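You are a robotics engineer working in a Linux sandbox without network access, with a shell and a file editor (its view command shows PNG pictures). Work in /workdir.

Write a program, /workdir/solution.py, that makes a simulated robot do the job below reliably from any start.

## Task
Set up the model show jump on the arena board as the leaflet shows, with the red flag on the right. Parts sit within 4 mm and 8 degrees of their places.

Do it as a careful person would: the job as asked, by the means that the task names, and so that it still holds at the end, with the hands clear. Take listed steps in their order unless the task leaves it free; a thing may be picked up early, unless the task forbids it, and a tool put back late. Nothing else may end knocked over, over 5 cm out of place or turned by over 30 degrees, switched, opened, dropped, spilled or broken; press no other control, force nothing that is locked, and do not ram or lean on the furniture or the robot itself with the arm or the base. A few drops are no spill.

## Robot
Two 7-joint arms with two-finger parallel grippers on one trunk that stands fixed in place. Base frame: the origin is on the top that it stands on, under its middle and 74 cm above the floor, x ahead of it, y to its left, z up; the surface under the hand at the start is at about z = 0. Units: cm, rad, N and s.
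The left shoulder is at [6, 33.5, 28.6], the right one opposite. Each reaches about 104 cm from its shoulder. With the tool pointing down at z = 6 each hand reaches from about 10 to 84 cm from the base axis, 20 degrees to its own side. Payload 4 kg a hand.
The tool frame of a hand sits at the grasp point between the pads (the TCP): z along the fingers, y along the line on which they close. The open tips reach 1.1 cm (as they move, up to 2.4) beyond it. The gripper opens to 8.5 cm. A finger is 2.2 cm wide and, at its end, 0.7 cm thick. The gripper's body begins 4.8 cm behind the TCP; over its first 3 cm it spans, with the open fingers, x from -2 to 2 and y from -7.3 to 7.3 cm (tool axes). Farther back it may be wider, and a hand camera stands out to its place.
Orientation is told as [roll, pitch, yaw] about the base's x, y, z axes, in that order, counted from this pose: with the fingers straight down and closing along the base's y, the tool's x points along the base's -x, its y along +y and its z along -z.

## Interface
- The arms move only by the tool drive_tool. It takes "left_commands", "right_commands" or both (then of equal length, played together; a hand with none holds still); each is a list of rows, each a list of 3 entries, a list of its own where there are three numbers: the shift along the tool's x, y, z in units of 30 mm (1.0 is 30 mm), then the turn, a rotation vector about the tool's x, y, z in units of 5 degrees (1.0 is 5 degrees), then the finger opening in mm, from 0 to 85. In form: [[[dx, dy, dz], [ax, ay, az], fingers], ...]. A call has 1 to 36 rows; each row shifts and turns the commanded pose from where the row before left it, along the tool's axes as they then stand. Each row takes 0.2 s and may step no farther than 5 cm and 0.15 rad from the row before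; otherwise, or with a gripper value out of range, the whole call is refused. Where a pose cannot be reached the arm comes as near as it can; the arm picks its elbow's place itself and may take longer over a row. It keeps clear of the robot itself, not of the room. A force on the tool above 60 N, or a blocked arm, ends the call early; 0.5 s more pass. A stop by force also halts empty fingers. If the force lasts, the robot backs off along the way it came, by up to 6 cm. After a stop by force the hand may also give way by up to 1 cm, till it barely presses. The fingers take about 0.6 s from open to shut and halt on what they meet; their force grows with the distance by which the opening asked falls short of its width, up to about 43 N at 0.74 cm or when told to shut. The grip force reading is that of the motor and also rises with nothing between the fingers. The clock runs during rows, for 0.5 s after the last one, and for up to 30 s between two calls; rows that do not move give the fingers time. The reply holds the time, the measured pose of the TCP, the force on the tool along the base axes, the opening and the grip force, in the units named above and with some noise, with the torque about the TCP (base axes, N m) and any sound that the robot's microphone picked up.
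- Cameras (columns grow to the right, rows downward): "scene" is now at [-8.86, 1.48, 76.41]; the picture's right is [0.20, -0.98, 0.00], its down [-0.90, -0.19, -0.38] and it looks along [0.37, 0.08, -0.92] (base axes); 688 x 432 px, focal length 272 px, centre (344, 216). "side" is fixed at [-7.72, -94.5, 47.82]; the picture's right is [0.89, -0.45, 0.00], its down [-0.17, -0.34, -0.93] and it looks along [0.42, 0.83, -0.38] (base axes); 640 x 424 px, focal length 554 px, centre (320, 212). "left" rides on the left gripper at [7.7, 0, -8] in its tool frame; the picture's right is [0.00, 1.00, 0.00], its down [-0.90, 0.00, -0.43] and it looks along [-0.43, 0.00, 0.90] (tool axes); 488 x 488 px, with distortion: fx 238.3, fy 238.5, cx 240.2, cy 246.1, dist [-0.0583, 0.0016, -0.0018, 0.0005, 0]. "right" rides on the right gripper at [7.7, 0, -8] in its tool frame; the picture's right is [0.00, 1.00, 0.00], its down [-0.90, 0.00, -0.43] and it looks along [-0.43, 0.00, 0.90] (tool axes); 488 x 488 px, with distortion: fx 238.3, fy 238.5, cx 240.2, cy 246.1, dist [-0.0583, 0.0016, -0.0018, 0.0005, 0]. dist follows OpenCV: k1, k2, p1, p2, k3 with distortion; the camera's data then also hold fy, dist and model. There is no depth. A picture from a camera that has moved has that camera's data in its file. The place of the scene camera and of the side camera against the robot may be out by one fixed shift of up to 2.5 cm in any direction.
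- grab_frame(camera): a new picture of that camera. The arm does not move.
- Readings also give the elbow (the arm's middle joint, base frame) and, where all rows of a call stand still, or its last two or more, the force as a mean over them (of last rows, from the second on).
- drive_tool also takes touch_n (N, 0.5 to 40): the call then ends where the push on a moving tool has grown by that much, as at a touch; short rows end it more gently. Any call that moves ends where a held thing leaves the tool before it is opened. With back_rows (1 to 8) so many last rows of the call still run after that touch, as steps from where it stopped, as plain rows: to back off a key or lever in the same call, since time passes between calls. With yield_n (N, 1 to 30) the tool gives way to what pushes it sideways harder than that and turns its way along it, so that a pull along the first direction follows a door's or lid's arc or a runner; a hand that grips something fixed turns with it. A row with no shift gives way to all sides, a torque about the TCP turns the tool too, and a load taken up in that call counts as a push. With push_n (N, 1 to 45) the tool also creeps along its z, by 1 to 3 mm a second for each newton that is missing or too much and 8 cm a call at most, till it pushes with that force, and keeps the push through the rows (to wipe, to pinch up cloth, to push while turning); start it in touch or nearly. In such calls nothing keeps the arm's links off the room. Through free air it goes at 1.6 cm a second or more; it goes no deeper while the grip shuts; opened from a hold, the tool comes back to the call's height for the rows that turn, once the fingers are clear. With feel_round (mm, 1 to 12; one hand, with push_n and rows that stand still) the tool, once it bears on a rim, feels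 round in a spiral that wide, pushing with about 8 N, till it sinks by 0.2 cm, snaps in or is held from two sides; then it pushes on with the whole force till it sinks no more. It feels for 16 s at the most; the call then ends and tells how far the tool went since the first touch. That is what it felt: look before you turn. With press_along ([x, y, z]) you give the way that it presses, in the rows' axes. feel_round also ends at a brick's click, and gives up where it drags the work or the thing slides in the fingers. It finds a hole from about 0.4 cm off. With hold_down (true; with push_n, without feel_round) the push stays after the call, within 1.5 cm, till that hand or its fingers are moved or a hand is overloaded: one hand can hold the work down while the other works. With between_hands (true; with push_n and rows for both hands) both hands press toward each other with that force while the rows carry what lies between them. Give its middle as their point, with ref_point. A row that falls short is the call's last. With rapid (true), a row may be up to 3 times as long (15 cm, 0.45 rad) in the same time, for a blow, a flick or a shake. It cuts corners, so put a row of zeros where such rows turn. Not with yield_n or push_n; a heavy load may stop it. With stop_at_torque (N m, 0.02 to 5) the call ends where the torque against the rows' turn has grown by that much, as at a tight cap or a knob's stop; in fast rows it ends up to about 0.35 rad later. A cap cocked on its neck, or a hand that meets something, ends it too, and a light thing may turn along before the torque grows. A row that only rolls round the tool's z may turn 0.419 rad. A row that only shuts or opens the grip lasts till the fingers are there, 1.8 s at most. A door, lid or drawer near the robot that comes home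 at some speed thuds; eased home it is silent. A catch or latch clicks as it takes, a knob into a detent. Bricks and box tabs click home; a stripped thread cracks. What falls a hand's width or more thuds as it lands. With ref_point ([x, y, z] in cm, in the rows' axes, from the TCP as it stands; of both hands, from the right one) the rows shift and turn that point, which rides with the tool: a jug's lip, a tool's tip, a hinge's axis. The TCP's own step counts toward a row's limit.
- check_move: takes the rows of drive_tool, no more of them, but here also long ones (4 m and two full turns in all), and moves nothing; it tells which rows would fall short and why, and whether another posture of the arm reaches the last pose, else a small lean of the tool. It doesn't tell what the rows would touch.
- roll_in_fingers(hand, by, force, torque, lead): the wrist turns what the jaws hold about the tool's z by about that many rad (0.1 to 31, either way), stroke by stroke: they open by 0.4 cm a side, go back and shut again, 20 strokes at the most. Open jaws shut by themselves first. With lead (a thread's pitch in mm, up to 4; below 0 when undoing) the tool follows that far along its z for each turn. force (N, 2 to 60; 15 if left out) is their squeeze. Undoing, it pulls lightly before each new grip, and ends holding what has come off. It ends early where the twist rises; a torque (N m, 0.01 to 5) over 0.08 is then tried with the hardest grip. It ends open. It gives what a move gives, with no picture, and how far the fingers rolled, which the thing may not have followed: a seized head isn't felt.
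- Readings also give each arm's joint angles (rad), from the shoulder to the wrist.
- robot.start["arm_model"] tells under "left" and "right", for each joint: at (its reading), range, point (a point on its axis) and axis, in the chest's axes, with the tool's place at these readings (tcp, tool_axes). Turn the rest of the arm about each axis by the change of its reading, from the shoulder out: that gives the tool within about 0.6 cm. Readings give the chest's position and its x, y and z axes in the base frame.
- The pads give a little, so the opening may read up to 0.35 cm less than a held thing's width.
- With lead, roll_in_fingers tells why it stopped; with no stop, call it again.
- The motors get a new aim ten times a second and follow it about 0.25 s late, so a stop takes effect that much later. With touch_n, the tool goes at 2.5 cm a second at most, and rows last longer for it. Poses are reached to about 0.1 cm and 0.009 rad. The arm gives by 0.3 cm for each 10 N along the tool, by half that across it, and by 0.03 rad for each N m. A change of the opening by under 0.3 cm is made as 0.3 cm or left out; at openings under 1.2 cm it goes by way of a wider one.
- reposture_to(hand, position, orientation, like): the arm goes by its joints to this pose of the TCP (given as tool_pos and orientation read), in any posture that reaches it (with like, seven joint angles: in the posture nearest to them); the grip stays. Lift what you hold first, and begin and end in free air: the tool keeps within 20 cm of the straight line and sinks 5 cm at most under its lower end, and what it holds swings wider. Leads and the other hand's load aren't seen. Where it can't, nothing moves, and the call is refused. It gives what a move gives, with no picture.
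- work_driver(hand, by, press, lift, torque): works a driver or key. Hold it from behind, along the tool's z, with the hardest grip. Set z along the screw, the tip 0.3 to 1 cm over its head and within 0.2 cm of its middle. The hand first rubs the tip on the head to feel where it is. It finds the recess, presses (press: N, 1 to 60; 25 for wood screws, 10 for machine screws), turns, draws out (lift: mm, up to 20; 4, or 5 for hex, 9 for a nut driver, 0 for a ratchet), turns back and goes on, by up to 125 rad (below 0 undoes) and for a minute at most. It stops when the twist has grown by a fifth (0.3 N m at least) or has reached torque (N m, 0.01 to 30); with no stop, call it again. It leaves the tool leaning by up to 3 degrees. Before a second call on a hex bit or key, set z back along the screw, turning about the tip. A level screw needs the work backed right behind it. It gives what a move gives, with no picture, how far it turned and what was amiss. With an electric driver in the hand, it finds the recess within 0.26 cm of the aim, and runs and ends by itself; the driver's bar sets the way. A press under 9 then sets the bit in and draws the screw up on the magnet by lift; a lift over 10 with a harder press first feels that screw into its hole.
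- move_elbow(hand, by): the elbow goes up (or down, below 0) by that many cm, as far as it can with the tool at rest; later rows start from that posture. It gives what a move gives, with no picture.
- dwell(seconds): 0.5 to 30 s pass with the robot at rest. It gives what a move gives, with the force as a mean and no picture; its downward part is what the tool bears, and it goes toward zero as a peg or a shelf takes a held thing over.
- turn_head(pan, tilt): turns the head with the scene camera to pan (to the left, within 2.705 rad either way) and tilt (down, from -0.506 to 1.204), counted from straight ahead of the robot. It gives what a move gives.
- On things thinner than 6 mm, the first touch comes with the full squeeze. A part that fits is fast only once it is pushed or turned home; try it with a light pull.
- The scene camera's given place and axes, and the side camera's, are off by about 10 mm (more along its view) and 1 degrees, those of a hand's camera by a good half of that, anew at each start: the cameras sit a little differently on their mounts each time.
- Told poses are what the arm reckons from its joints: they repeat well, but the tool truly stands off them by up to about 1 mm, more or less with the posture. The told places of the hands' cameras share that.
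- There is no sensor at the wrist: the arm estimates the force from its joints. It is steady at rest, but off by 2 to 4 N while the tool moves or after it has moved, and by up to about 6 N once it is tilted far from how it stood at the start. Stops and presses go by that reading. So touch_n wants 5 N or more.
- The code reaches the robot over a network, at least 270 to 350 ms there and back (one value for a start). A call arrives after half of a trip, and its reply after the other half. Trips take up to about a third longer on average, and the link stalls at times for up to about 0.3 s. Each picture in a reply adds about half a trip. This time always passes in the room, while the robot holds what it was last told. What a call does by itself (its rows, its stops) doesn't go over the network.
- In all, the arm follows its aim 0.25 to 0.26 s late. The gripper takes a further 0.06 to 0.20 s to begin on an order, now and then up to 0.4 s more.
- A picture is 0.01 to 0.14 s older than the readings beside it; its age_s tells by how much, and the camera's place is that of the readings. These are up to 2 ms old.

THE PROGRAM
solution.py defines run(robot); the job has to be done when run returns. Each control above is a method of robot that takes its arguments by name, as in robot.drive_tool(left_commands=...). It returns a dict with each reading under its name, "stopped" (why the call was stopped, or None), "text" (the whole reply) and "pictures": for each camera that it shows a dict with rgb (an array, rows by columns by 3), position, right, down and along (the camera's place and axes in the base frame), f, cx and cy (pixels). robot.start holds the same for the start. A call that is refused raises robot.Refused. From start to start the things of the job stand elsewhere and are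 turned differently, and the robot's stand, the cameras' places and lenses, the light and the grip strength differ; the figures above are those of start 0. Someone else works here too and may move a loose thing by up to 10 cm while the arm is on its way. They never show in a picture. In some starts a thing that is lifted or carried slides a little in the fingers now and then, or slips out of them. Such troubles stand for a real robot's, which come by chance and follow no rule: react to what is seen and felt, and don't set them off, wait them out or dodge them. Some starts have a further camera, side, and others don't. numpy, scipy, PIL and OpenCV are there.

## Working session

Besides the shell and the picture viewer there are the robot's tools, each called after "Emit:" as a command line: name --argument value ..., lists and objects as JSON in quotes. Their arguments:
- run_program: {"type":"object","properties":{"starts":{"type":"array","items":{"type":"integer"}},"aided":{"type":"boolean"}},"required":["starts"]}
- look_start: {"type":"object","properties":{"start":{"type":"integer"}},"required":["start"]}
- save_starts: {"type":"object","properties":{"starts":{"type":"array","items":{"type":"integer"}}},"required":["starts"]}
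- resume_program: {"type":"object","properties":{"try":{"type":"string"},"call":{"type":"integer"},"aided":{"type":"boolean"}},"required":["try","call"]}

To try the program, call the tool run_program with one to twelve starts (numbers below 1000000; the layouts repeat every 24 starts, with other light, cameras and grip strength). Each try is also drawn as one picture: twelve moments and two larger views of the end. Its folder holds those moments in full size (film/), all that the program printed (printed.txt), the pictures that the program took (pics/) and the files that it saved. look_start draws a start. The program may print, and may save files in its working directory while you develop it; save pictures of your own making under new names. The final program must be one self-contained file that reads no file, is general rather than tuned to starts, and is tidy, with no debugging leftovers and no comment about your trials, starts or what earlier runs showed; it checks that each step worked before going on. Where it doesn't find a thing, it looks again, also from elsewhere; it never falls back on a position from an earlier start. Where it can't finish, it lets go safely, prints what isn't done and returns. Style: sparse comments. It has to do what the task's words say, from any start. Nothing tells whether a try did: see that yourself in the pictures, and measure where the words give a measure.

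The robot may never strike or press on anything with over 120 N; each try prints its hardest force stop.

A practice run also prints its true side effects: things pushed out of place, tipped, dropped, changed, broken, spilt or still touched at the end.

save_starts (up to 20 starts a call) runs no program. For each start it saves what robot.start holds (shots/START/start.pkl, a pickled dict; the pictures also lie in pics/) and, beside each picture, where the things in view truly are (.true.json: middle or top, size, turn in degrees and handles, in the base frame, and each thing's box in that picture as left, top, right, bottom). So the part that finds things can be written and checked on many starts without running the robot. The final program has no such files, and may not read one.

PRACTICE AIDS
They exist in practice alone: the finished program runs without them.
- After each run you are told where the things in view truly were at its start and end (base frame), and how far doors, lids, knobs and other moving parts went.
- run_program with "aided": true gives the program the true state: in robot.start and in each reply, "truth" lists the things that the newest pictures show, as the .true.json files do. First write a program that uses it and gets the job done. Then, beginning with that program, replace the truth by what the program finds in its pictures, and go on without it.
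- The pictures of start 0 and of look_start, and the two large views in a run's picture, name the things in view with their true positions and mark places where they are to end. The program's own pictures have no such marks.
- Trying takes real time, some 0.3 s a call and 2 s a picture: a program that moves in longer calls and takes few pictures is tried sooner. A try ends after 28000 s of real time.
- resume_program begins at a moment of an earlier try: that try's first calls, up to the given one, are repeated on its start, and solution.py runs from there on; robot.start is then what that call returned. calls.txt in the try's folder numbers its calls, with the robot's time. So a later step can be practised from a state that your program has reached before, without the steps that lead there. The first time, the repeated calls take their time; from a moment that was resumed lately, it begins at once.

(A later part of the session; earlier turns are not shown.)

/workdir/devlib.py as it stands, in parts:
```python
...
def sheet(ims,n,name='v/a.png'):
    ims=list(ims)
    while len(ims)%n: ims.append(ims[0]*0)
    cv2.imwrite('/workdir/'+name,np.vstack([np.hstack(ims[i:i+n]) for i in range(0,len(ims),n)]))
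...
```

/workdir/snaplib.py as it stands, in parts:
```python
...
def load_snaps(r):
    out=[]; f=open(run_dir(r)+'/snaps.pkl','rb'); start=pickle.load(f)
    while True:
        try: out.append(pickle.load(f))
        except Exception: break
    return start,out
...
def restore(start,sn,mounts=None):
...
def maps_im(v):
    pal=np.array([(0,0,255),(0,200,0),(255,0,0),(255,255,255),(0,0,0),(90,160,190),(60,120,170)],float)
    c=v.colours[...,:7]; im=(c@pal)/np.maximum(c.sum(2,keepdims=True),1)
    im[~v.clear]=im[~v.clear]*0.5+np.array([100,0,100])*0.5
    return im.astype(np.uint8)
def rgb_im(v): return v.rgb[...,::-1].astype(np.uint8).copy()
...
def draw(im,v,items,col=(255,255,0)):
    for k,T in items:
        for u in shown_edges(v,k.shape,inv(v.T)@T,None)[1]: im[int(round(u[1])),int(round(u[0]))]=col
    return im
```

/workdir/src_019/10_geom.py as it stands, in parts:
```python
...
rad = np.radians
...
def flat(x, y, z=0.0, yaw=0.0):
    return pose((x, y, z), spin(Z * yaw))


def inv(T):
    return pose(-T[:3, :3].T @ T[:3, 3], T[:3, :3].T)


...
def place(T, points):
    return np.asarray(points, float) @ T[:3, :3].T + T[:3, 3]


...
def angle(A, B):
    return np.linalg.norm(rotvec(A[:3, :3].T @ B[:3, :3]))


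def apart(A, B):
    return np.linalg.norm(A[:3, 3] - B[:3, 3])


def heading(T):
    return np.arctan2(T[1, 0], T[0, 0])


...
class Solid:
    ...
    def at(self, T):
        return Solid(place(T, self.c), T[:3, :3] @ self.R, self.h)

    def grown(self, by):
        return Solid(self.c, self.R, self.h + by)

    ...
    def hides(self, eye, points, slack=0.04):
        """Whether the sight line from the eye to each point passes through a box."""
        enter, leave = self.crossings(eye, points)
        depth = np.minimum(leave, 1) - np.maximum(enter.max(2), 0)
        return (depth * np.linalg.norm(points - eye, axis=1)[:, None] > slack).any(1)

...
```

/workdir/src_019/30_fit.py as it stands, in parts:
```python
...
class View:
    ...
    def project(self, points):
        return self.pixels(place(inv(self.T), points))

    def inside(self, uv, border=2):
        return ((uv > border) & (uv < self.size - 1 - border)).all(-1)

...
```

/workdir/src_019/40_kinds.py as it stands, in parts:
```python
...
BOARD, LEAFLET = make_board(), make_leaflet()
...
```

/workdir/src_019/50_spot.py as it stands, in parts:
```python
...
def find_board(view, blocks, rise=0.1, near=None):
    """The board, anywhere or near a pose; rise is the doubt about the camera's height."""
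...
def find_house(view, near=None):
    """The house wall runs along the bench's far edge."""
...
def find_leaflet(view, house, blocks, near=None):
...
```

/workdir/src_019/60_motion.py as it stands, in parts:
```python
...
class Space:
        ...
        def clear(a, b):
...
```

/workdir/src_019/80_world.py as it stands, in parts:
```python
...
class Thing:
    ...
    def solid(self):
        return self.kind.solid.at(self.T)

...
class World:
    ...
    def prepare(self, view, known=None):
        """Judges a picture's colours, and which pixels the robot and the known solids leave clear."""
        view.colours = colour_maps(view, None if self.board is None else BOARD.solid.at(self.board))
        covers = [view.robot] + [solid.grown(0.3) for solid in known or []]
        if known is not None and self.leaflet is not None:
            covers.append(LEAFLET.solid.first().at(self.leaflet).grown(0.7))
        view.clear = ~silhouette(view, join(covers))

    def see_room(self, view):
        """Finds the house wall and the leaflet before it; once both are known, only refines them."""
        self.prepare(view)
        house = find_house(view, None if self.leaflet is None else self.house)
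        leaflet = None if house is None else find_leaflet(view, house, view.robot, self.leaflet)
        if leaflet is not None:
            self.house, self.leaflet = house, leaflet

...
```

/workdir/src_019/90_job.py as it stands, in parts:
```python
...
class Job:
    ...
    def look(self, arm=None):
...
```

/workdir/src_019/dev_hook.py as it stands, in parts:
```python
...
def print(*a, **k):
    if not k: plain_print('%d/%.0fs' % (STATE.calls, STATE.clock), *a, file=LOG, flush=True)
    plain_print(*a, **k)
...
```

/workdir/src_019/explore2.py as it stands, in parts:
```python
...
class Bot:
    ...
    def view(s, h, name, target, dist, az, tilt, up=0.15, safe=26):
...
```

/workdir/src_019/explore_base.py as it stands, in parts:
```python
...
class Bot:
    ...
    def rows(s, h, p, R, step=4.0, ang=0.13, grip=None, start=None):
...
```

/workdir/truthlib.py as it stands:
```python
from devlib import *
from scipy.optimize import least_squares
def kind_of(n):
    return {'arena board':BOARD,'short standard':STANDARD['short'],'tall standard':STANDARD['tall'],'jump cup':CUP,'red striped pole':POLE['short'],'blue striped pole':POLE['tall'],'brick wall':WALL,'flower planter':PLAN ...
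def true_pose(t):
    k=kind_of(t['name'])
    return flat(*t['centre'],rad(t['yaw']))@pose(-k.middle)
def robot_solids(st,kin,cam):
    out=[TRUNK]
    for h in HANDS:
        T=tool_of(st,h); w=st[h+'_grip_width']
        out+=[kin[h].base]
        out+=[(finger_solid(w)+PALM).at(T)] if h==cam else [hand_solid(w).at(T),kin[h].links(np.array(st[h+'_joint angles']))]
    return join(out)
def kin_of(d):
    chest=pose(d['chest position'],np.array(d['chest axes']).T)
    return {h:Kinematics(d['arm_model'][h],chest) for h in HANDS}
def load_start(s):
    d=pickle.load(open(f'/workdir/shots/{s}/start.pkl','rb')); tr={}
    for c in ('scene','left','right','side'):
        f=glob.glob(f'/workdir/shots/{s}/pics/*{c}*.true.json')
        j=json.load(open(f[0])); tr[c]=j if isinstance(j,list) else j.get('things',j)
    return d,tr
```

```bash
cd /workdir; sed -n '/^def best_border/,/^def find_house/p' src/50_spot.py; cat > h20.py <<'EOF'
from snaplib import *
def b(T): return '   none      ' if T is None else '%4.0f,%4.0f,%4.0f'%(*T[:2,3],np.degrees(heading(T)))
start,sn=load_snaps('runs/031_start1103'); ims=[]
for s in sn:
    job,arm,v=restore(start,s); w=job.world; w.prepare(v)
    H=find_house(v); L=None if H is None else find_leaflet(v,H,v.robot); print(b(H),b(L),b(w.board))
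    im=rgb_im(v); m=maps_im(v)
    if H is not None:
        for u in v.project(place(H,np.outer(np.arange(-110,111,2.5),X))):
            for i in (im,m): cv2.circle(i,tuple(int(x) for x in u),2,(255,0,255),-1)
    if L is not None: draw(im,v,[(LEAFLET,L)])
    ims+=[im,m]
sheet(ims,2)
EOF
export OMP_NUM_THREADS=1; python h20.py; python r2.py 23 15 2
```

```text
def best_border(view, poses, outer, inner, beyond=()):
    """The pose with the most pairs of points that have wood at the outer and none at the inner or beyond."""
    counts = []
    for batch in np.array_split(poses, len(poses) // 3000 + 1):
        a, b, *more = (p @ batch[:, :3, :3].transpose(0, 2, 1) + batch[:, None, :3, 3] for p in (outer, inner, *beyond))
        strays = sum(colour_at(view, p, 'wood') for p in [b] + more)
        counts.append((colour_at(view, a, 'wood') * colour_at(view, b, 'other') - strays).sum(1))
    counts = np.concatenate(counts)
    return poses[counts.argmax()], counts.max()


def find_house(view, near=None):
   none          none          none      
  60, -63,-136   62,  -3,-109   33,  14,-141
23 H   42, -44,-136 L   55,   3,-130 B 3.0/0 | H   41, -42,-136 L   55,   2,-131 B 1.5/1 | H   42, -43,-136 L   55,   3,-128 B 2.5/1
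15 H   42, -42,-135 L   44,  -2,-137 B 1.0/1 | H   43, -46,-137 L   46,  -5,-138 B 3.2/2 | H   42, -41,-134 L   44,  -2,-136 B 0.9/1
2 H   44, -45,-136 L   54,   4,-138 B 2.8/1 | H   37, -42,-138 L   48,   4,-137 B 1.6/1 | H   41, -41,-135 L   52,   7,-138 B 3.2/1
```

View /workdir/v/a.png

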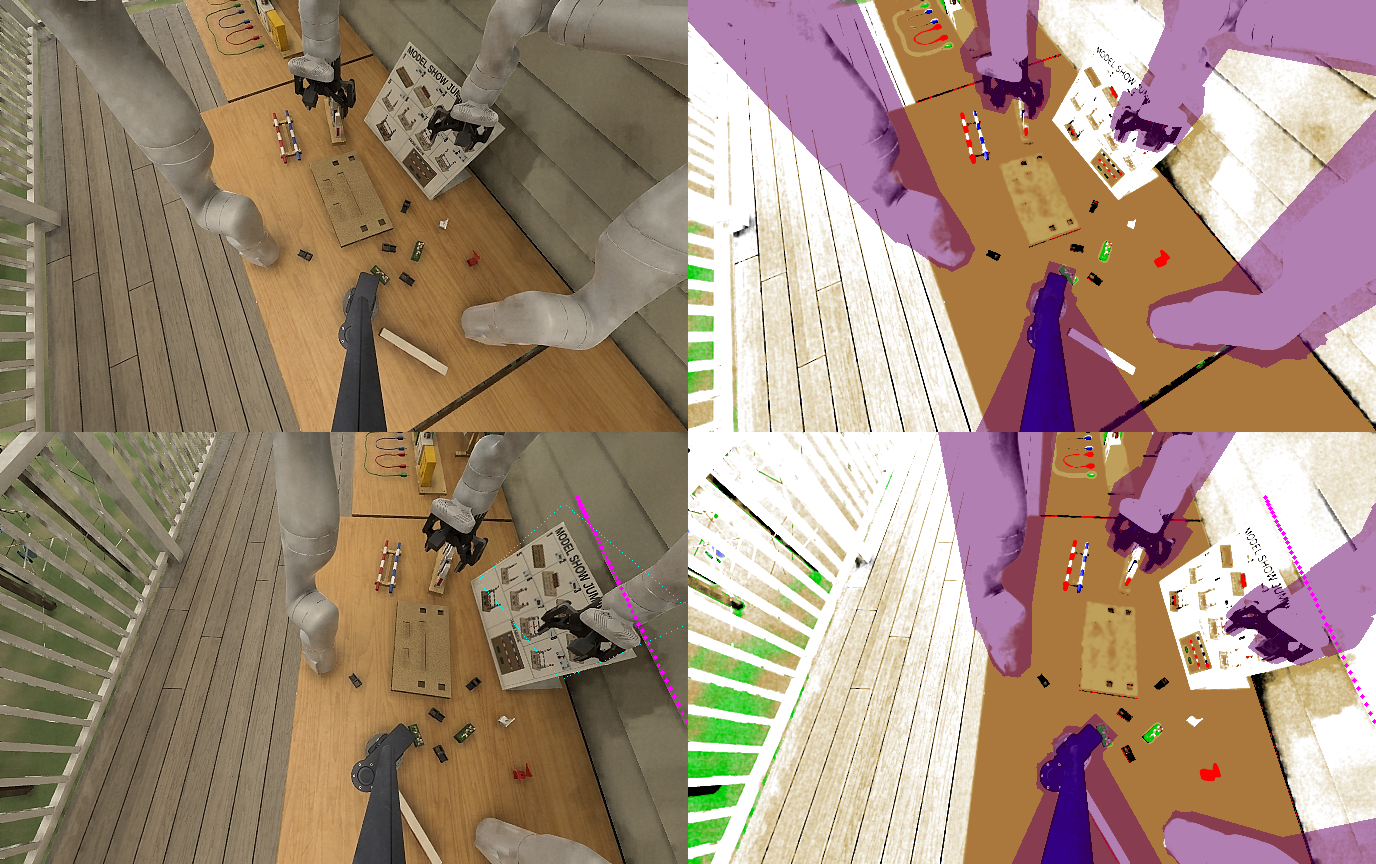

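Emit:
save_starts --starts '[1103,215,239,263,287,311,207,231,255,279,303,218,242,266,290,314,335,327,338,359]'

```text
shots/1103: start.pkl, pics/000_scene.true.json, pics/000_right.true.json, pics/000_left.true.json, pics/000_side.true.json
shots/215: start.pkl, pics/000_scene.true.json, pics/000_right.true.json, pics/000_left.true.json, pics/000_side.true.json
shots/239: start.pkl, pics/000_scene.true.json, pics/000_right.true.json, pics/000_left.true.json, pics/000_side.true.json
shots/263: start.pkl, pics/000_scene.true.json, pics/000_right.true.json, pics/000_left.true.json, pics/000_side.true.json
shots/287: start.pkl, pics/000_scene.true.json, pics/000_right.true.json, pics/000_left.true.json, pics/000_side.true.json
shots/311: start.pkl, pics/000_scene.true.json, pics/000_right.true.json, pics/000_left.true.json, pics/000_side.true.json
shots/207: start.pkl, pics/000_scene.true.json, pics/000_right.true.json, pics/000_left.true.json, pics/000_side.true.json
shots/231: start.pkl, pics/000_scene.true.json, pics/000_right.true.json, pics/000_left.true.json, pics/000_side.true.json
shots/255: start.pkl, pics/000_scene.true.json, pics/000_right.true.json, pics/000_left.true.json, pics/000_side.true.json
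shots/279: start.pkl, pics/000_scene.true.json, pics/000_right.true.json, pics/000_left.true.json, pics/000_side.true.json
shots/303: start.pkl, pics/000_scene.true.json, pics/000_right.true.json, pics/000_left.true.json, pics/000_side.true.json
shots/218: start.pkl, pics/000_scene.true.json, pics/000_right.true.json, pics/000_left.true.json, pics/000_side.true.json
shots/242: start.pkl, pics/000_scene.true.json, pics/000_right.true.json, pics/000_left.true.json, pics/000_side.true.json
shots/266: start.pkl, pics/000_scene.true.json, pics/000_right.true.json, pics/000_left.true.json, pics/000_side.true.json
shots/290: start.pkl, pics/000_scene.true.json, pics/000_right.true.json, pics/000_left.true.json, pics/000_side.true.json
shots/314: start.pkl, pics/000_scene.true.json, pics/000_right.true.json, pics/000_left.true.json, pics/000_side.true.json
shots/335: start.pkl, pics/000_scene.true.json, pics/000_right.true.json, pics/000_left.true.json, pics/000_side.true.json
shots/327: start.pkl, pics/000_scene.true.json, pics/000_right.true.json, pics/000_left.true.json, pics/000_side.true.json
shots/338: start.pkl, pics/000_scene.true.json, pics/000_right.true.json, pics/000_left.true.json, pics/000_side.true.json
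shots/359: start.pkl, pics/000_scene.true.json, pics/000_right.true.json, pics/000_left.true.json, pics/000_side.true.json
```

Emit:
save_starts --starts '[400,401,402,403,404,405,406,407,408,409,410,411,412,413,414,415,416,417,418,419]'

```text
shots/400: start.pkl, pics/000_scene.true.json, pics/000_right.true.json, pics/000_left.true.json, pics/000_side.true.json
shots/401: start.pkl, pics/000_scene.true.json, pics/000_right.true.json, pics/000_left.true.json, pics/000_side.true.json
shots/402: start.pkl, pics/000_scene.true.json, pics/000_right.true.json, pics/000_left.true.json, pics/000_side.true.json
shots/403: start.pkl, pics/000_scene.true.json, pics/000_right.true.json, pics/000_left.true.json, pics/000_side.true.json
shots/404: start.pkl, pics/000_scene.true.json, pics/000_right.true.json, pics/000_left.true.json, pics/000_side.true.json
shots/405: start.pkl, pics/000_scene.true.json, pics/000_right.true.json, pics/000_left.true.json, pics/000_side.true.json
shots/406: start.pkl, pics/000_scene.true.json, pics/000_right.true.json, pics/000_left.true.json, pics/000_side.true.json
shots/407: start.pkl, pics/000_scene.true.json, pics/000_right.true.json, pics/000_left.true.json, pics/000_side.true.json
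shots/408: start.pkl, pics/000_scene.true.json, pics/000_right.true.json, pics/000_left.true.json, pics/000_side.true.json
shots/409: start.pkl, pics/000_scene.true.json, pics/000_right.true.json, pics/000_left.true.json, pics/000_side.true.json
shots/410: start.pkl, pics/000_scene.true.json, pics/000_right.true.json, pics/000_left.true.json, pics/000_side.true.json
shots/411: start.pkl, pics/000_scene.true.json, pics/000_right.true.json, pics/000_left.true.json, pics/000_side.true.json
shots/412: start.pkl, pics/000_scene.true.json, pics/000_right.true.json, pics/000_left.true.json, pics/000_side.true.json
shots/413: start.pkl, pics/000_scene.true.json, pics/000_right.true.json, pics/000_left.true.json, pics/000_side.true.json
shots/414: start.pkl, pics/000_scene.true.json, pics/000_right.true.json, pics/000_left.true.json, pics/000_side.true.json
shots/415: start.pkl, pics/000_scene.true.json, pics/000_right.true.json, pics/000_left.true.json, pics/000_side.true.json
shots/416: start.pkl, pics/000_scene.true.json, pics/000_right.true.json, pics/000_left.true.json, pics/000_side.true.json
shots/417: start.pkl, pics/000_scene.true.json, pics/000_right.true.json, pics/000_left.true.json, pics/000_side.true.json
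shots/418: start.pkl, pics/000_scene.true.json, pics/000_right.true.json, pics/000_left.true.json, pics/000_side.true.json
shots/419: start.pkl, pics/000_scene.true.json, pics/000_right.true.json, pics/000_left.true.json, pics/000_side.true.json
```

Emit:
save_starts --starts '[420,421,422,423,424,425,426,427,428,429,430,431,432,433,434,435,436,437,438,439]'

```text
shots/420: start.pkl, pics/000_scene.true.json, pics/000_right.true.json, pics/000_left.true.json, pics/000_side.true.json
shots/421: start.pkl, pics/000_scene.true.json, pics/000_right.true.json, pics/000_left.true.json, pics/000_side.true.json
shots/422: start.pkl, pics/000_scene.true.json, pics/000_right.true.json, pics/000_left.true.json, pics/000_side.true.json
shots/423: start.pkl, pics/000_scene.true.json, pics/000_right.true.json, pics/000_left.true.json, pics/000_side.true.json
shots/424: start.pkl, pics/000_scene.true.json, pics/000_right.true.json, pics/000_left.true.json, pics/000_side.true.json
shots/425: start.pkl, pics/000_scene.true.json, pics/000_right.true.json, pics/000_left.true.json, pics/000_side.true.json
shots/426: start.pkl, pics/000_scene.true.json, pics/000_right.true.json, pics/000_left.true.json, pics/000_side.true.json
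shots/427: start.pkl, pics/000_scene.true.json, pics/000_right.true.json, pics/000_left.true.json, pics/000_side.true.json
shots/428: start.pkl, pics/000_scene.true.json, pics/000_right.true.json, pics/000_left.true.json, pics/000_side.true.json
shots/429: start.pkl, pics/000_scene.true.json, pics/000_right.true.json, pics/000_left.true.json, pics/000_side.true.json
shots/430: start.pkl, pics/000_scene.true.json, pics/000_right.true.json, pics/000_left.true.json, pics/000_side.true.json
shots/431: start.pkl, pics/000_scene.true.json, pics/000_right.true.json, pics/000_left.true.json, pics/000_side.true.json
shots/432: start.pkl, pics/000_scene.true.json, pics/000_right.true.json, pics/000_left.true.json, pics/000_side.true.json
shots/433: start.pkl, pics/000_scene.true.json, pics/000_right.true.json, pics/000_left.true.json, pics/000_side.true.json
shots/434: start.pkl, pics/000_scene.true.json, pics/000_right.true.json, pics/000_left.true.json, pics/000_side.true.json
shots/435: start.pkl, pics/000_scene.true.json, pics/000_right.true.json, pics/000_left.true.json, pics/000_side.true.json
shots/436: start.pkl, pics/000_scene.true.json, pics/000_right.true.json, pics/000_left.true.json, pics/000_side.true.json
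shots/437: start.pkl, pics/000_scene.true.json, pics/000_right.true.json, pics/000_left.true.json, pics/000_side.true.json
shots/438: start.pkl, pics/000_scene.true.json, pics/000_right.true.json, pics/000_left.true.json, pics/000_side.true.json
shots/439: start.pkl, pics/000_scene.true.json, pics/000_right.true.json, pics/000_left.true.json, pics/000_side.true.json
```

Emit:
save_starts --starts '[440,441,442,443,444,445,446,447,448,449,450,451,452,453,454,455,456,457,458,459]'

```text
shots/440: start.pkl, pics/000_scene.true.json, pics/000_right.true.json, pics/000_left.true.json, pics/000_side.true.json
shots/441: start.pkl, pics/000_scene.true.json, pics/000_right.true.json, pics/000_left.true.json, pics/000_side.true.json
shots/442: start.pkl, pics/000_scene.true.json, pics/000_right.true.json, pics/000_left.true.json, pics/000_side.true.json
shots/443: start.pkl, pics/000_scene.true.json, pics/000_right.true.json, pics/000_left.true.json, pics/000_side.true.json
shots/444: start.pkl, pics/000_scene.true.json, pics/000_right.true.json, pics/000_left.true.json, pics/000_side.true.json
shots/445: start.pkl, pics/000_scene.true.json, pics/000_right.true.json, pics/000_left.true.json, pics/000_side.true.json
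shots/446: start.pkl, pics/000_scene.true.json, pics/000_right.true.json, pics/000_left.true.json, pics/000_side.true.json
shots/447: start.pkl, pics/000_scene.true.json, pics/000_right.true.json, pics/000_left.true.json, pics/000_side.true.json
shots/448: start.pkl, pics/000_scene.true.json, pics/000_right.true.json, pics/000_left.true.json, pics/000_side.true.json
shots/449: start.pkl, pics/000_scene.true.json, pics/000_right.true.json, pics/000_left.true.json, pics/000_side.true.json
shots/450: start.pkl, pics/000_scene.true.json, pics/000_right.true.json, pics/000_left.true.json, pics/000_side.true.json
shots/451: start.pkl, pics/000_scene.true.json, pics/000_right.true.json, pics/000_left.true.json, pics/000_side.true.json
shots/452: start.pkl, pics/000_scene.true.json, pics/000_right.true.json, pics/000_left.true.json, pics/000_side.true.json
shots/453: start.pkl, pics/000_scene.true.json, pics/000_right.true.json, pics/000_left.true.json, pics/000_side.true.json
shots/454: start.pkl, pics/000_scene.true.json, pics/000_right.true.json, pics/000_left.true.json, pics/000_side.true.json
shots/455: start.pkl, pics/000_scene.true.json, pics/000_right.true.json, pics/000_left.true.json, pics/000_side.true.json
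shots/456: start.pkl, pics/000_scene.true.json, pics/000_right.true.json, pics/000_left.true.json, pics/000_side.true.json
shots/457: start.pkl, pics/000_scene.true.json, pics/000_right.true.json, pics/000_left.true.json, pics/000_side.true.json
shots/458: start.pkl, pics/000_scene.true.json, pics/000_right.true.json, pics/000_left.true.json, pics/000_side.true.json
shots/459: start.pkl, pics/000_scene.true.json, pics/000_right.true.json, pics/000_left.true.json, pics/000_side.true.json
```

```bash
cd /workdir; cat > r4.py <<'EOF'
"""room and board over all saved starts"""
from snaplib import *
import os
from multiprocessing import Pool
class S0:
    class Refused(Exception): pass
    def __init__(s,st): s.start=st
    def grab_frame(s,camera): return s.start
def do(n):
    st,tr=load_start(n); job=Job(S0(st)); w=job.world; v=job.look(); w.see_room(v)
    B=find_board(v,v.robot,1.5); t=[true_pose(t) for t in tr['scene'] if t['name']=='arena board'][0]
    r=dict(n=n,H=w.house,L=w.leaflet,B=None if B is None else (apart(B,t),np.degrees(angle(B,t))),true=t)
    return r
def rel(H,t):
    """distance of the board from the wall, and the wall's heading in the board's frame"""
    return -place(inv(H),t[:3,3])[1],np.degrees(heading(inv(t)@H))
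if __name__=='__main__':
    ns=sorted(int(d) for d in os.listdir('shots'))
    with Pool(2) as p: res=p.map(do,ns,2)
    pickle.dump(res,open('v/r4.pkl','wb'))
    for L in range(24):
        rs=[r for r in res if r['n']%24==L]; good=[r for r in rs if r['H'] is not None]
        a=np.array([[*rel(r['H'],r['true']),*(inv(r['true'])@r['L'])[:2,3],np.degrees(heading(inv(r['true'])@r['L']))] for r in good]); m=np.median(a,0); d=a-m; d[:,[1,4]]=(d[:,[1,4]]+180)%360-180
        print(L,len(rs),'median',m.round(0),'max dev',np.abs(d).max(0).round(1),'NONE',[r['n'] for r in rs if r['H'] is None],'odd',[r['n'] for r,x in zip(good,d) if np.abs(x).max()>4.5],'B',[(r['n'],r['B']) for r in rs if r['B'] is None or r['B'][0]>5 or r['B'][1]>5])
EOF
export OMP_NUM_THREADS=1; time timeout 570 python r4.py
```

```text
0 6 median [ 55. -94.  28.   5. -97.] max dev [3.  1.  1.9 1.9 0.6] NONE [] odd [] B []
1 6 median [49. -3. -1. 23. -3.] max dev [4.  1.  1.7 3.5 1.7] NONE [] odd [] B []
2 12 median [ 56. -96.  29.  -1. -98.] max dev [5.5 2.  3.3 2.9 3.2] NONE [] odd [458] B []
3 6 median [ 54. -77.  22.  15. -70.] max dev [3.6 3.  2.8 2.6 2.3] NONE [] odd [] B []
4 5 median [53. 10. -2. 28.  9.] max dev [11.6  1.   1.9  2.   1.4] NONE [] odd [436] B []
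5 5 median [ 49.   8. -11.  23.  15.] max dev [3.6 2.  4.3 2.7 1. ] NONE [] odd [] B []
6 5 median [51. -8.  4. 21. 10.] max dev [3.  1.  1.6 2.1 0.7] NONE [] odd [] B []
7 5 median [ 47.   6. -10.  20.   6.] max dev [2.  1.  2.4 2.7 0.8] NONE [] odd [] B []
8 5 median [ 57.   9. -14.  32.  13.] max dev [4.  2.  2.1 3.6 2.1] NONE [] odd [] B []
9 5 median [ 55.  75. -29.  -4.  82.] max dev [2.9 2.  2.  1.8 0.7] NONE [] odd [] B []
10 5 median [ 49.   2. -13.  20.   3.] max dev [4.4 1.  5.  3.  3.7] NONE [] odd [418] B [(418, (np.float64(5.128288614730537), np.float64(1.0273277258331068)))]
11 5 median [  48.  -98.   26.    6. -105.] max dev [3.4 3.  2.4 1.1 1.4] NONE [] odd [] B []
12 5 median [51. -1. -4. 27. -4.] max dev [2.1 2.  1.3 0.9 2.5] NONE [] odd [] B []
13 5 median [ 44. -11.   2.  19. -17.] max dev [3.2 3.  1.3 1.9 1.3] NONE [] odd [] B []
14 5 median [  49. -177.    3.  -21.  176.] max dev [4.4 2.  2.1 3.2 1.5] NONE [] odd [] B []
15 11 median [50.  3. -1. 24.  2.] max dev [ 5.1  2.   2.9  3.5 16.8] NONE [] odd [39, 423] B []
16 6 median [49.  0. -4. 27.  2.] max dev [5.1 3.  1.6 3.9 2.7] NONE [] odd [16] B []
17 6 median [51.  2. 12. 24.  5.] max dev [1.5 2.  2.6 2.3 1.3] NONE [] odd [] B []
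18 6 median [ 49. -89.  26.  -8. -81.] max dev [3.7 2.  3.2 3.2 2.3] NONE [] odd [] B []
19 6 median [ 51. 176.   0. -27. 179.] max dev [4.3 2.  2.8 3.5 1.3] NONE [] odd [] B []
20 6 median [ 53. 176.   9. -23.  -0.] max dev [  6.9   2.    1.7   4.6 179.8] NONE [] odd [20, 44, 68, 404, 428, 452] B []
21 6 median [50.  0. -9. 28. -2.] max dev [3.  1.  1.7 2.3 0.8] NONE [] odd [] B []
22 6 median [48.  0.  2. 24. -3.] max dev [3.7 0.5 2.8 2.8 0.7] NONE [] odd [] B []
23 14 median [ 47.   5. -10.  23.  11.] max dev [3.2 5.  2.1 2.2 2.4] NONE [1103] odd [239] B []
real	2m0.344s
user	3m51.857s
sys	0m3.161s
```

```bash
cd /workdir; cat > r5.py <<'EOF'
from r4 import *
res=pickle.load(open('v/r4.pkl','rb')); rows=[]
def uv_of(view):
    log=np.log(cv2.GaussianBlur(view.rgb,(0,0),0.6)+4); u,v,light=log[...,0]-log[...,1],log[...,2]-log[...,1],log[...,1]
    wood=(u>0.08)&(u<0.42)&(v<-0.2)&(light>4)
    return u-np.median(u[wood]),v-np.median(v[wood]),np.median(u[wood]),np.median(v[wood]),wood
for r in res:
    H=r['H'] if r['H'] is not None else flat(42,-43,0,rad(-136))
    st,tr=load_start(r['n']); job=Job(S0(st)); v=job.look(); job.world.prepare(v); u,vv,mu,mv,wood=uv_of(v)
    out=[r['n'],mu,mv]
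    for ys in (np.arange(5,25,1.),np.arange(-16,-4,1.)):
        p=place(H,[(x,y,0) for x in np.arange(-70,70,1.) for y in ys]); 
        if r['L'] is not None: p=p[~LEAFLET.solid.at(r['L']).grown(4).hides(v.eye,p)]
        px=v.project(p); px=px[v.inside(px)].astype(int); px=px[v.clear[px[:,1],px[:,0]]]
        g=(vv-u)[px[:,1],px[:,0]]; uu=u[px[:,1],px[:,0]]
        out+=[*np.percentile(g,[10,50] if ys[0]>0 else [50,80]),*np.percentile(uu,[50,90] if ys[0]>0 else [20,50])] if len(g)>10 else [np.nan]*4
    rows.append(out)
a=np.array(rows); print('n mu mv | wall g10 g50 u50 u90 | bench g50 g80 u20 u50')
print(np.nanpercentile(a[:,1:],[0,5,50,95,100],axis=0).round(2))
print(a[np.argsort(a[:,3])[:8]].round(2)); print(a[np.argsort(-a[:,8])[:6]].round(2))
EOF
export OMP_NUM_THREADS=1; python r5.py
```

```text
n mu mv | wall g10 g50 u50 u90 | bench g50 g80 u20 u50
[[ 0.11 -0.51  0.26  0.33 -0.2  -0.19 -0.19 -0.13 -0.16 -0.14]
 [ 0.17 -0.48  0.38  0.41 -0.2  -0.19 -0.11 -0.09 -0.    0.01]
 [ 0.23 -0.43  0.44  0.46 -0.19 -0.18 -0.07 -0.05  0.01  0.02]
 [ 0.27 -0.36  0.47  0.49 -0.17 -0.16 -0.04 -0.02  0.02  0.03]
 [ 0.32 -0.3   0.48  0.5  -0.15 -0.13  0.32  0.41  0.04  0.05]]
[[1103.      0.24   -0.41    0.26    0.33   -0.15   -0.13   -0.19    0.41   -0.16    0.05]
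 [ 436.      0.32   -0.45    0.33    0.35   -0.15   -0.14    0.32    0.34   -0.15   -0.14]
 [  71.      0.25   -0.44    0.34    0.4    -0.17   -0.15   -0.14   -0.12    0.02    0.03]
 [ 311.      0.23   -0.44    0.36    0.39   -0.17   -0.16   -0.15   -0.13    0.04    0.05]
 [ 400.      0.27   -0.44    0.36    0.38   -0.16   -0.15   -0.15   -0.12    0.03    0.04]
 [ 327.      0.25   -0.39    0.38    0.42   -0.18   -0.16   -0.11   -0.08    0.01    0.03]
 [  57.      0.26   -0.45    0.38    0.41   -0.17   -0.15   -0.1    -0.08    0.01    0.02]
 [ 266.      0.21   -0.41    0.38    0.41   -0.18   -0.17   -0.1    -0.08    0.01    0.02]]
[[1103.      0.24   -0.41    0.26    0.33   -0.15   -0.13   -0.19    0.41   -0.16    0.05]
 [ 436.      0.32   -0.45    0.33    0.35   -0.15   -0.14    0.32    0.34   -0.15   -0.14]
 [ 242.      0.22   -0.3     0.47    0.5    -0.2    -0.19   -0.02    0.     -0.01    0.  ]
 [ 437.      0.15   -0.37    0.47    0.49   -0.19   -0.18   -0.04   -0.01   -0.01    0.01]
 [  18.      0.24   -0.44    0.47    0.49   -0.2    -0.19   -0.04   -0.01   -0.      0.01]
 [   8.      0.23   -0.45    0.47    0.5    -0.2    -0.19   -0.04   -0.02   -0.01    0.01]]
```

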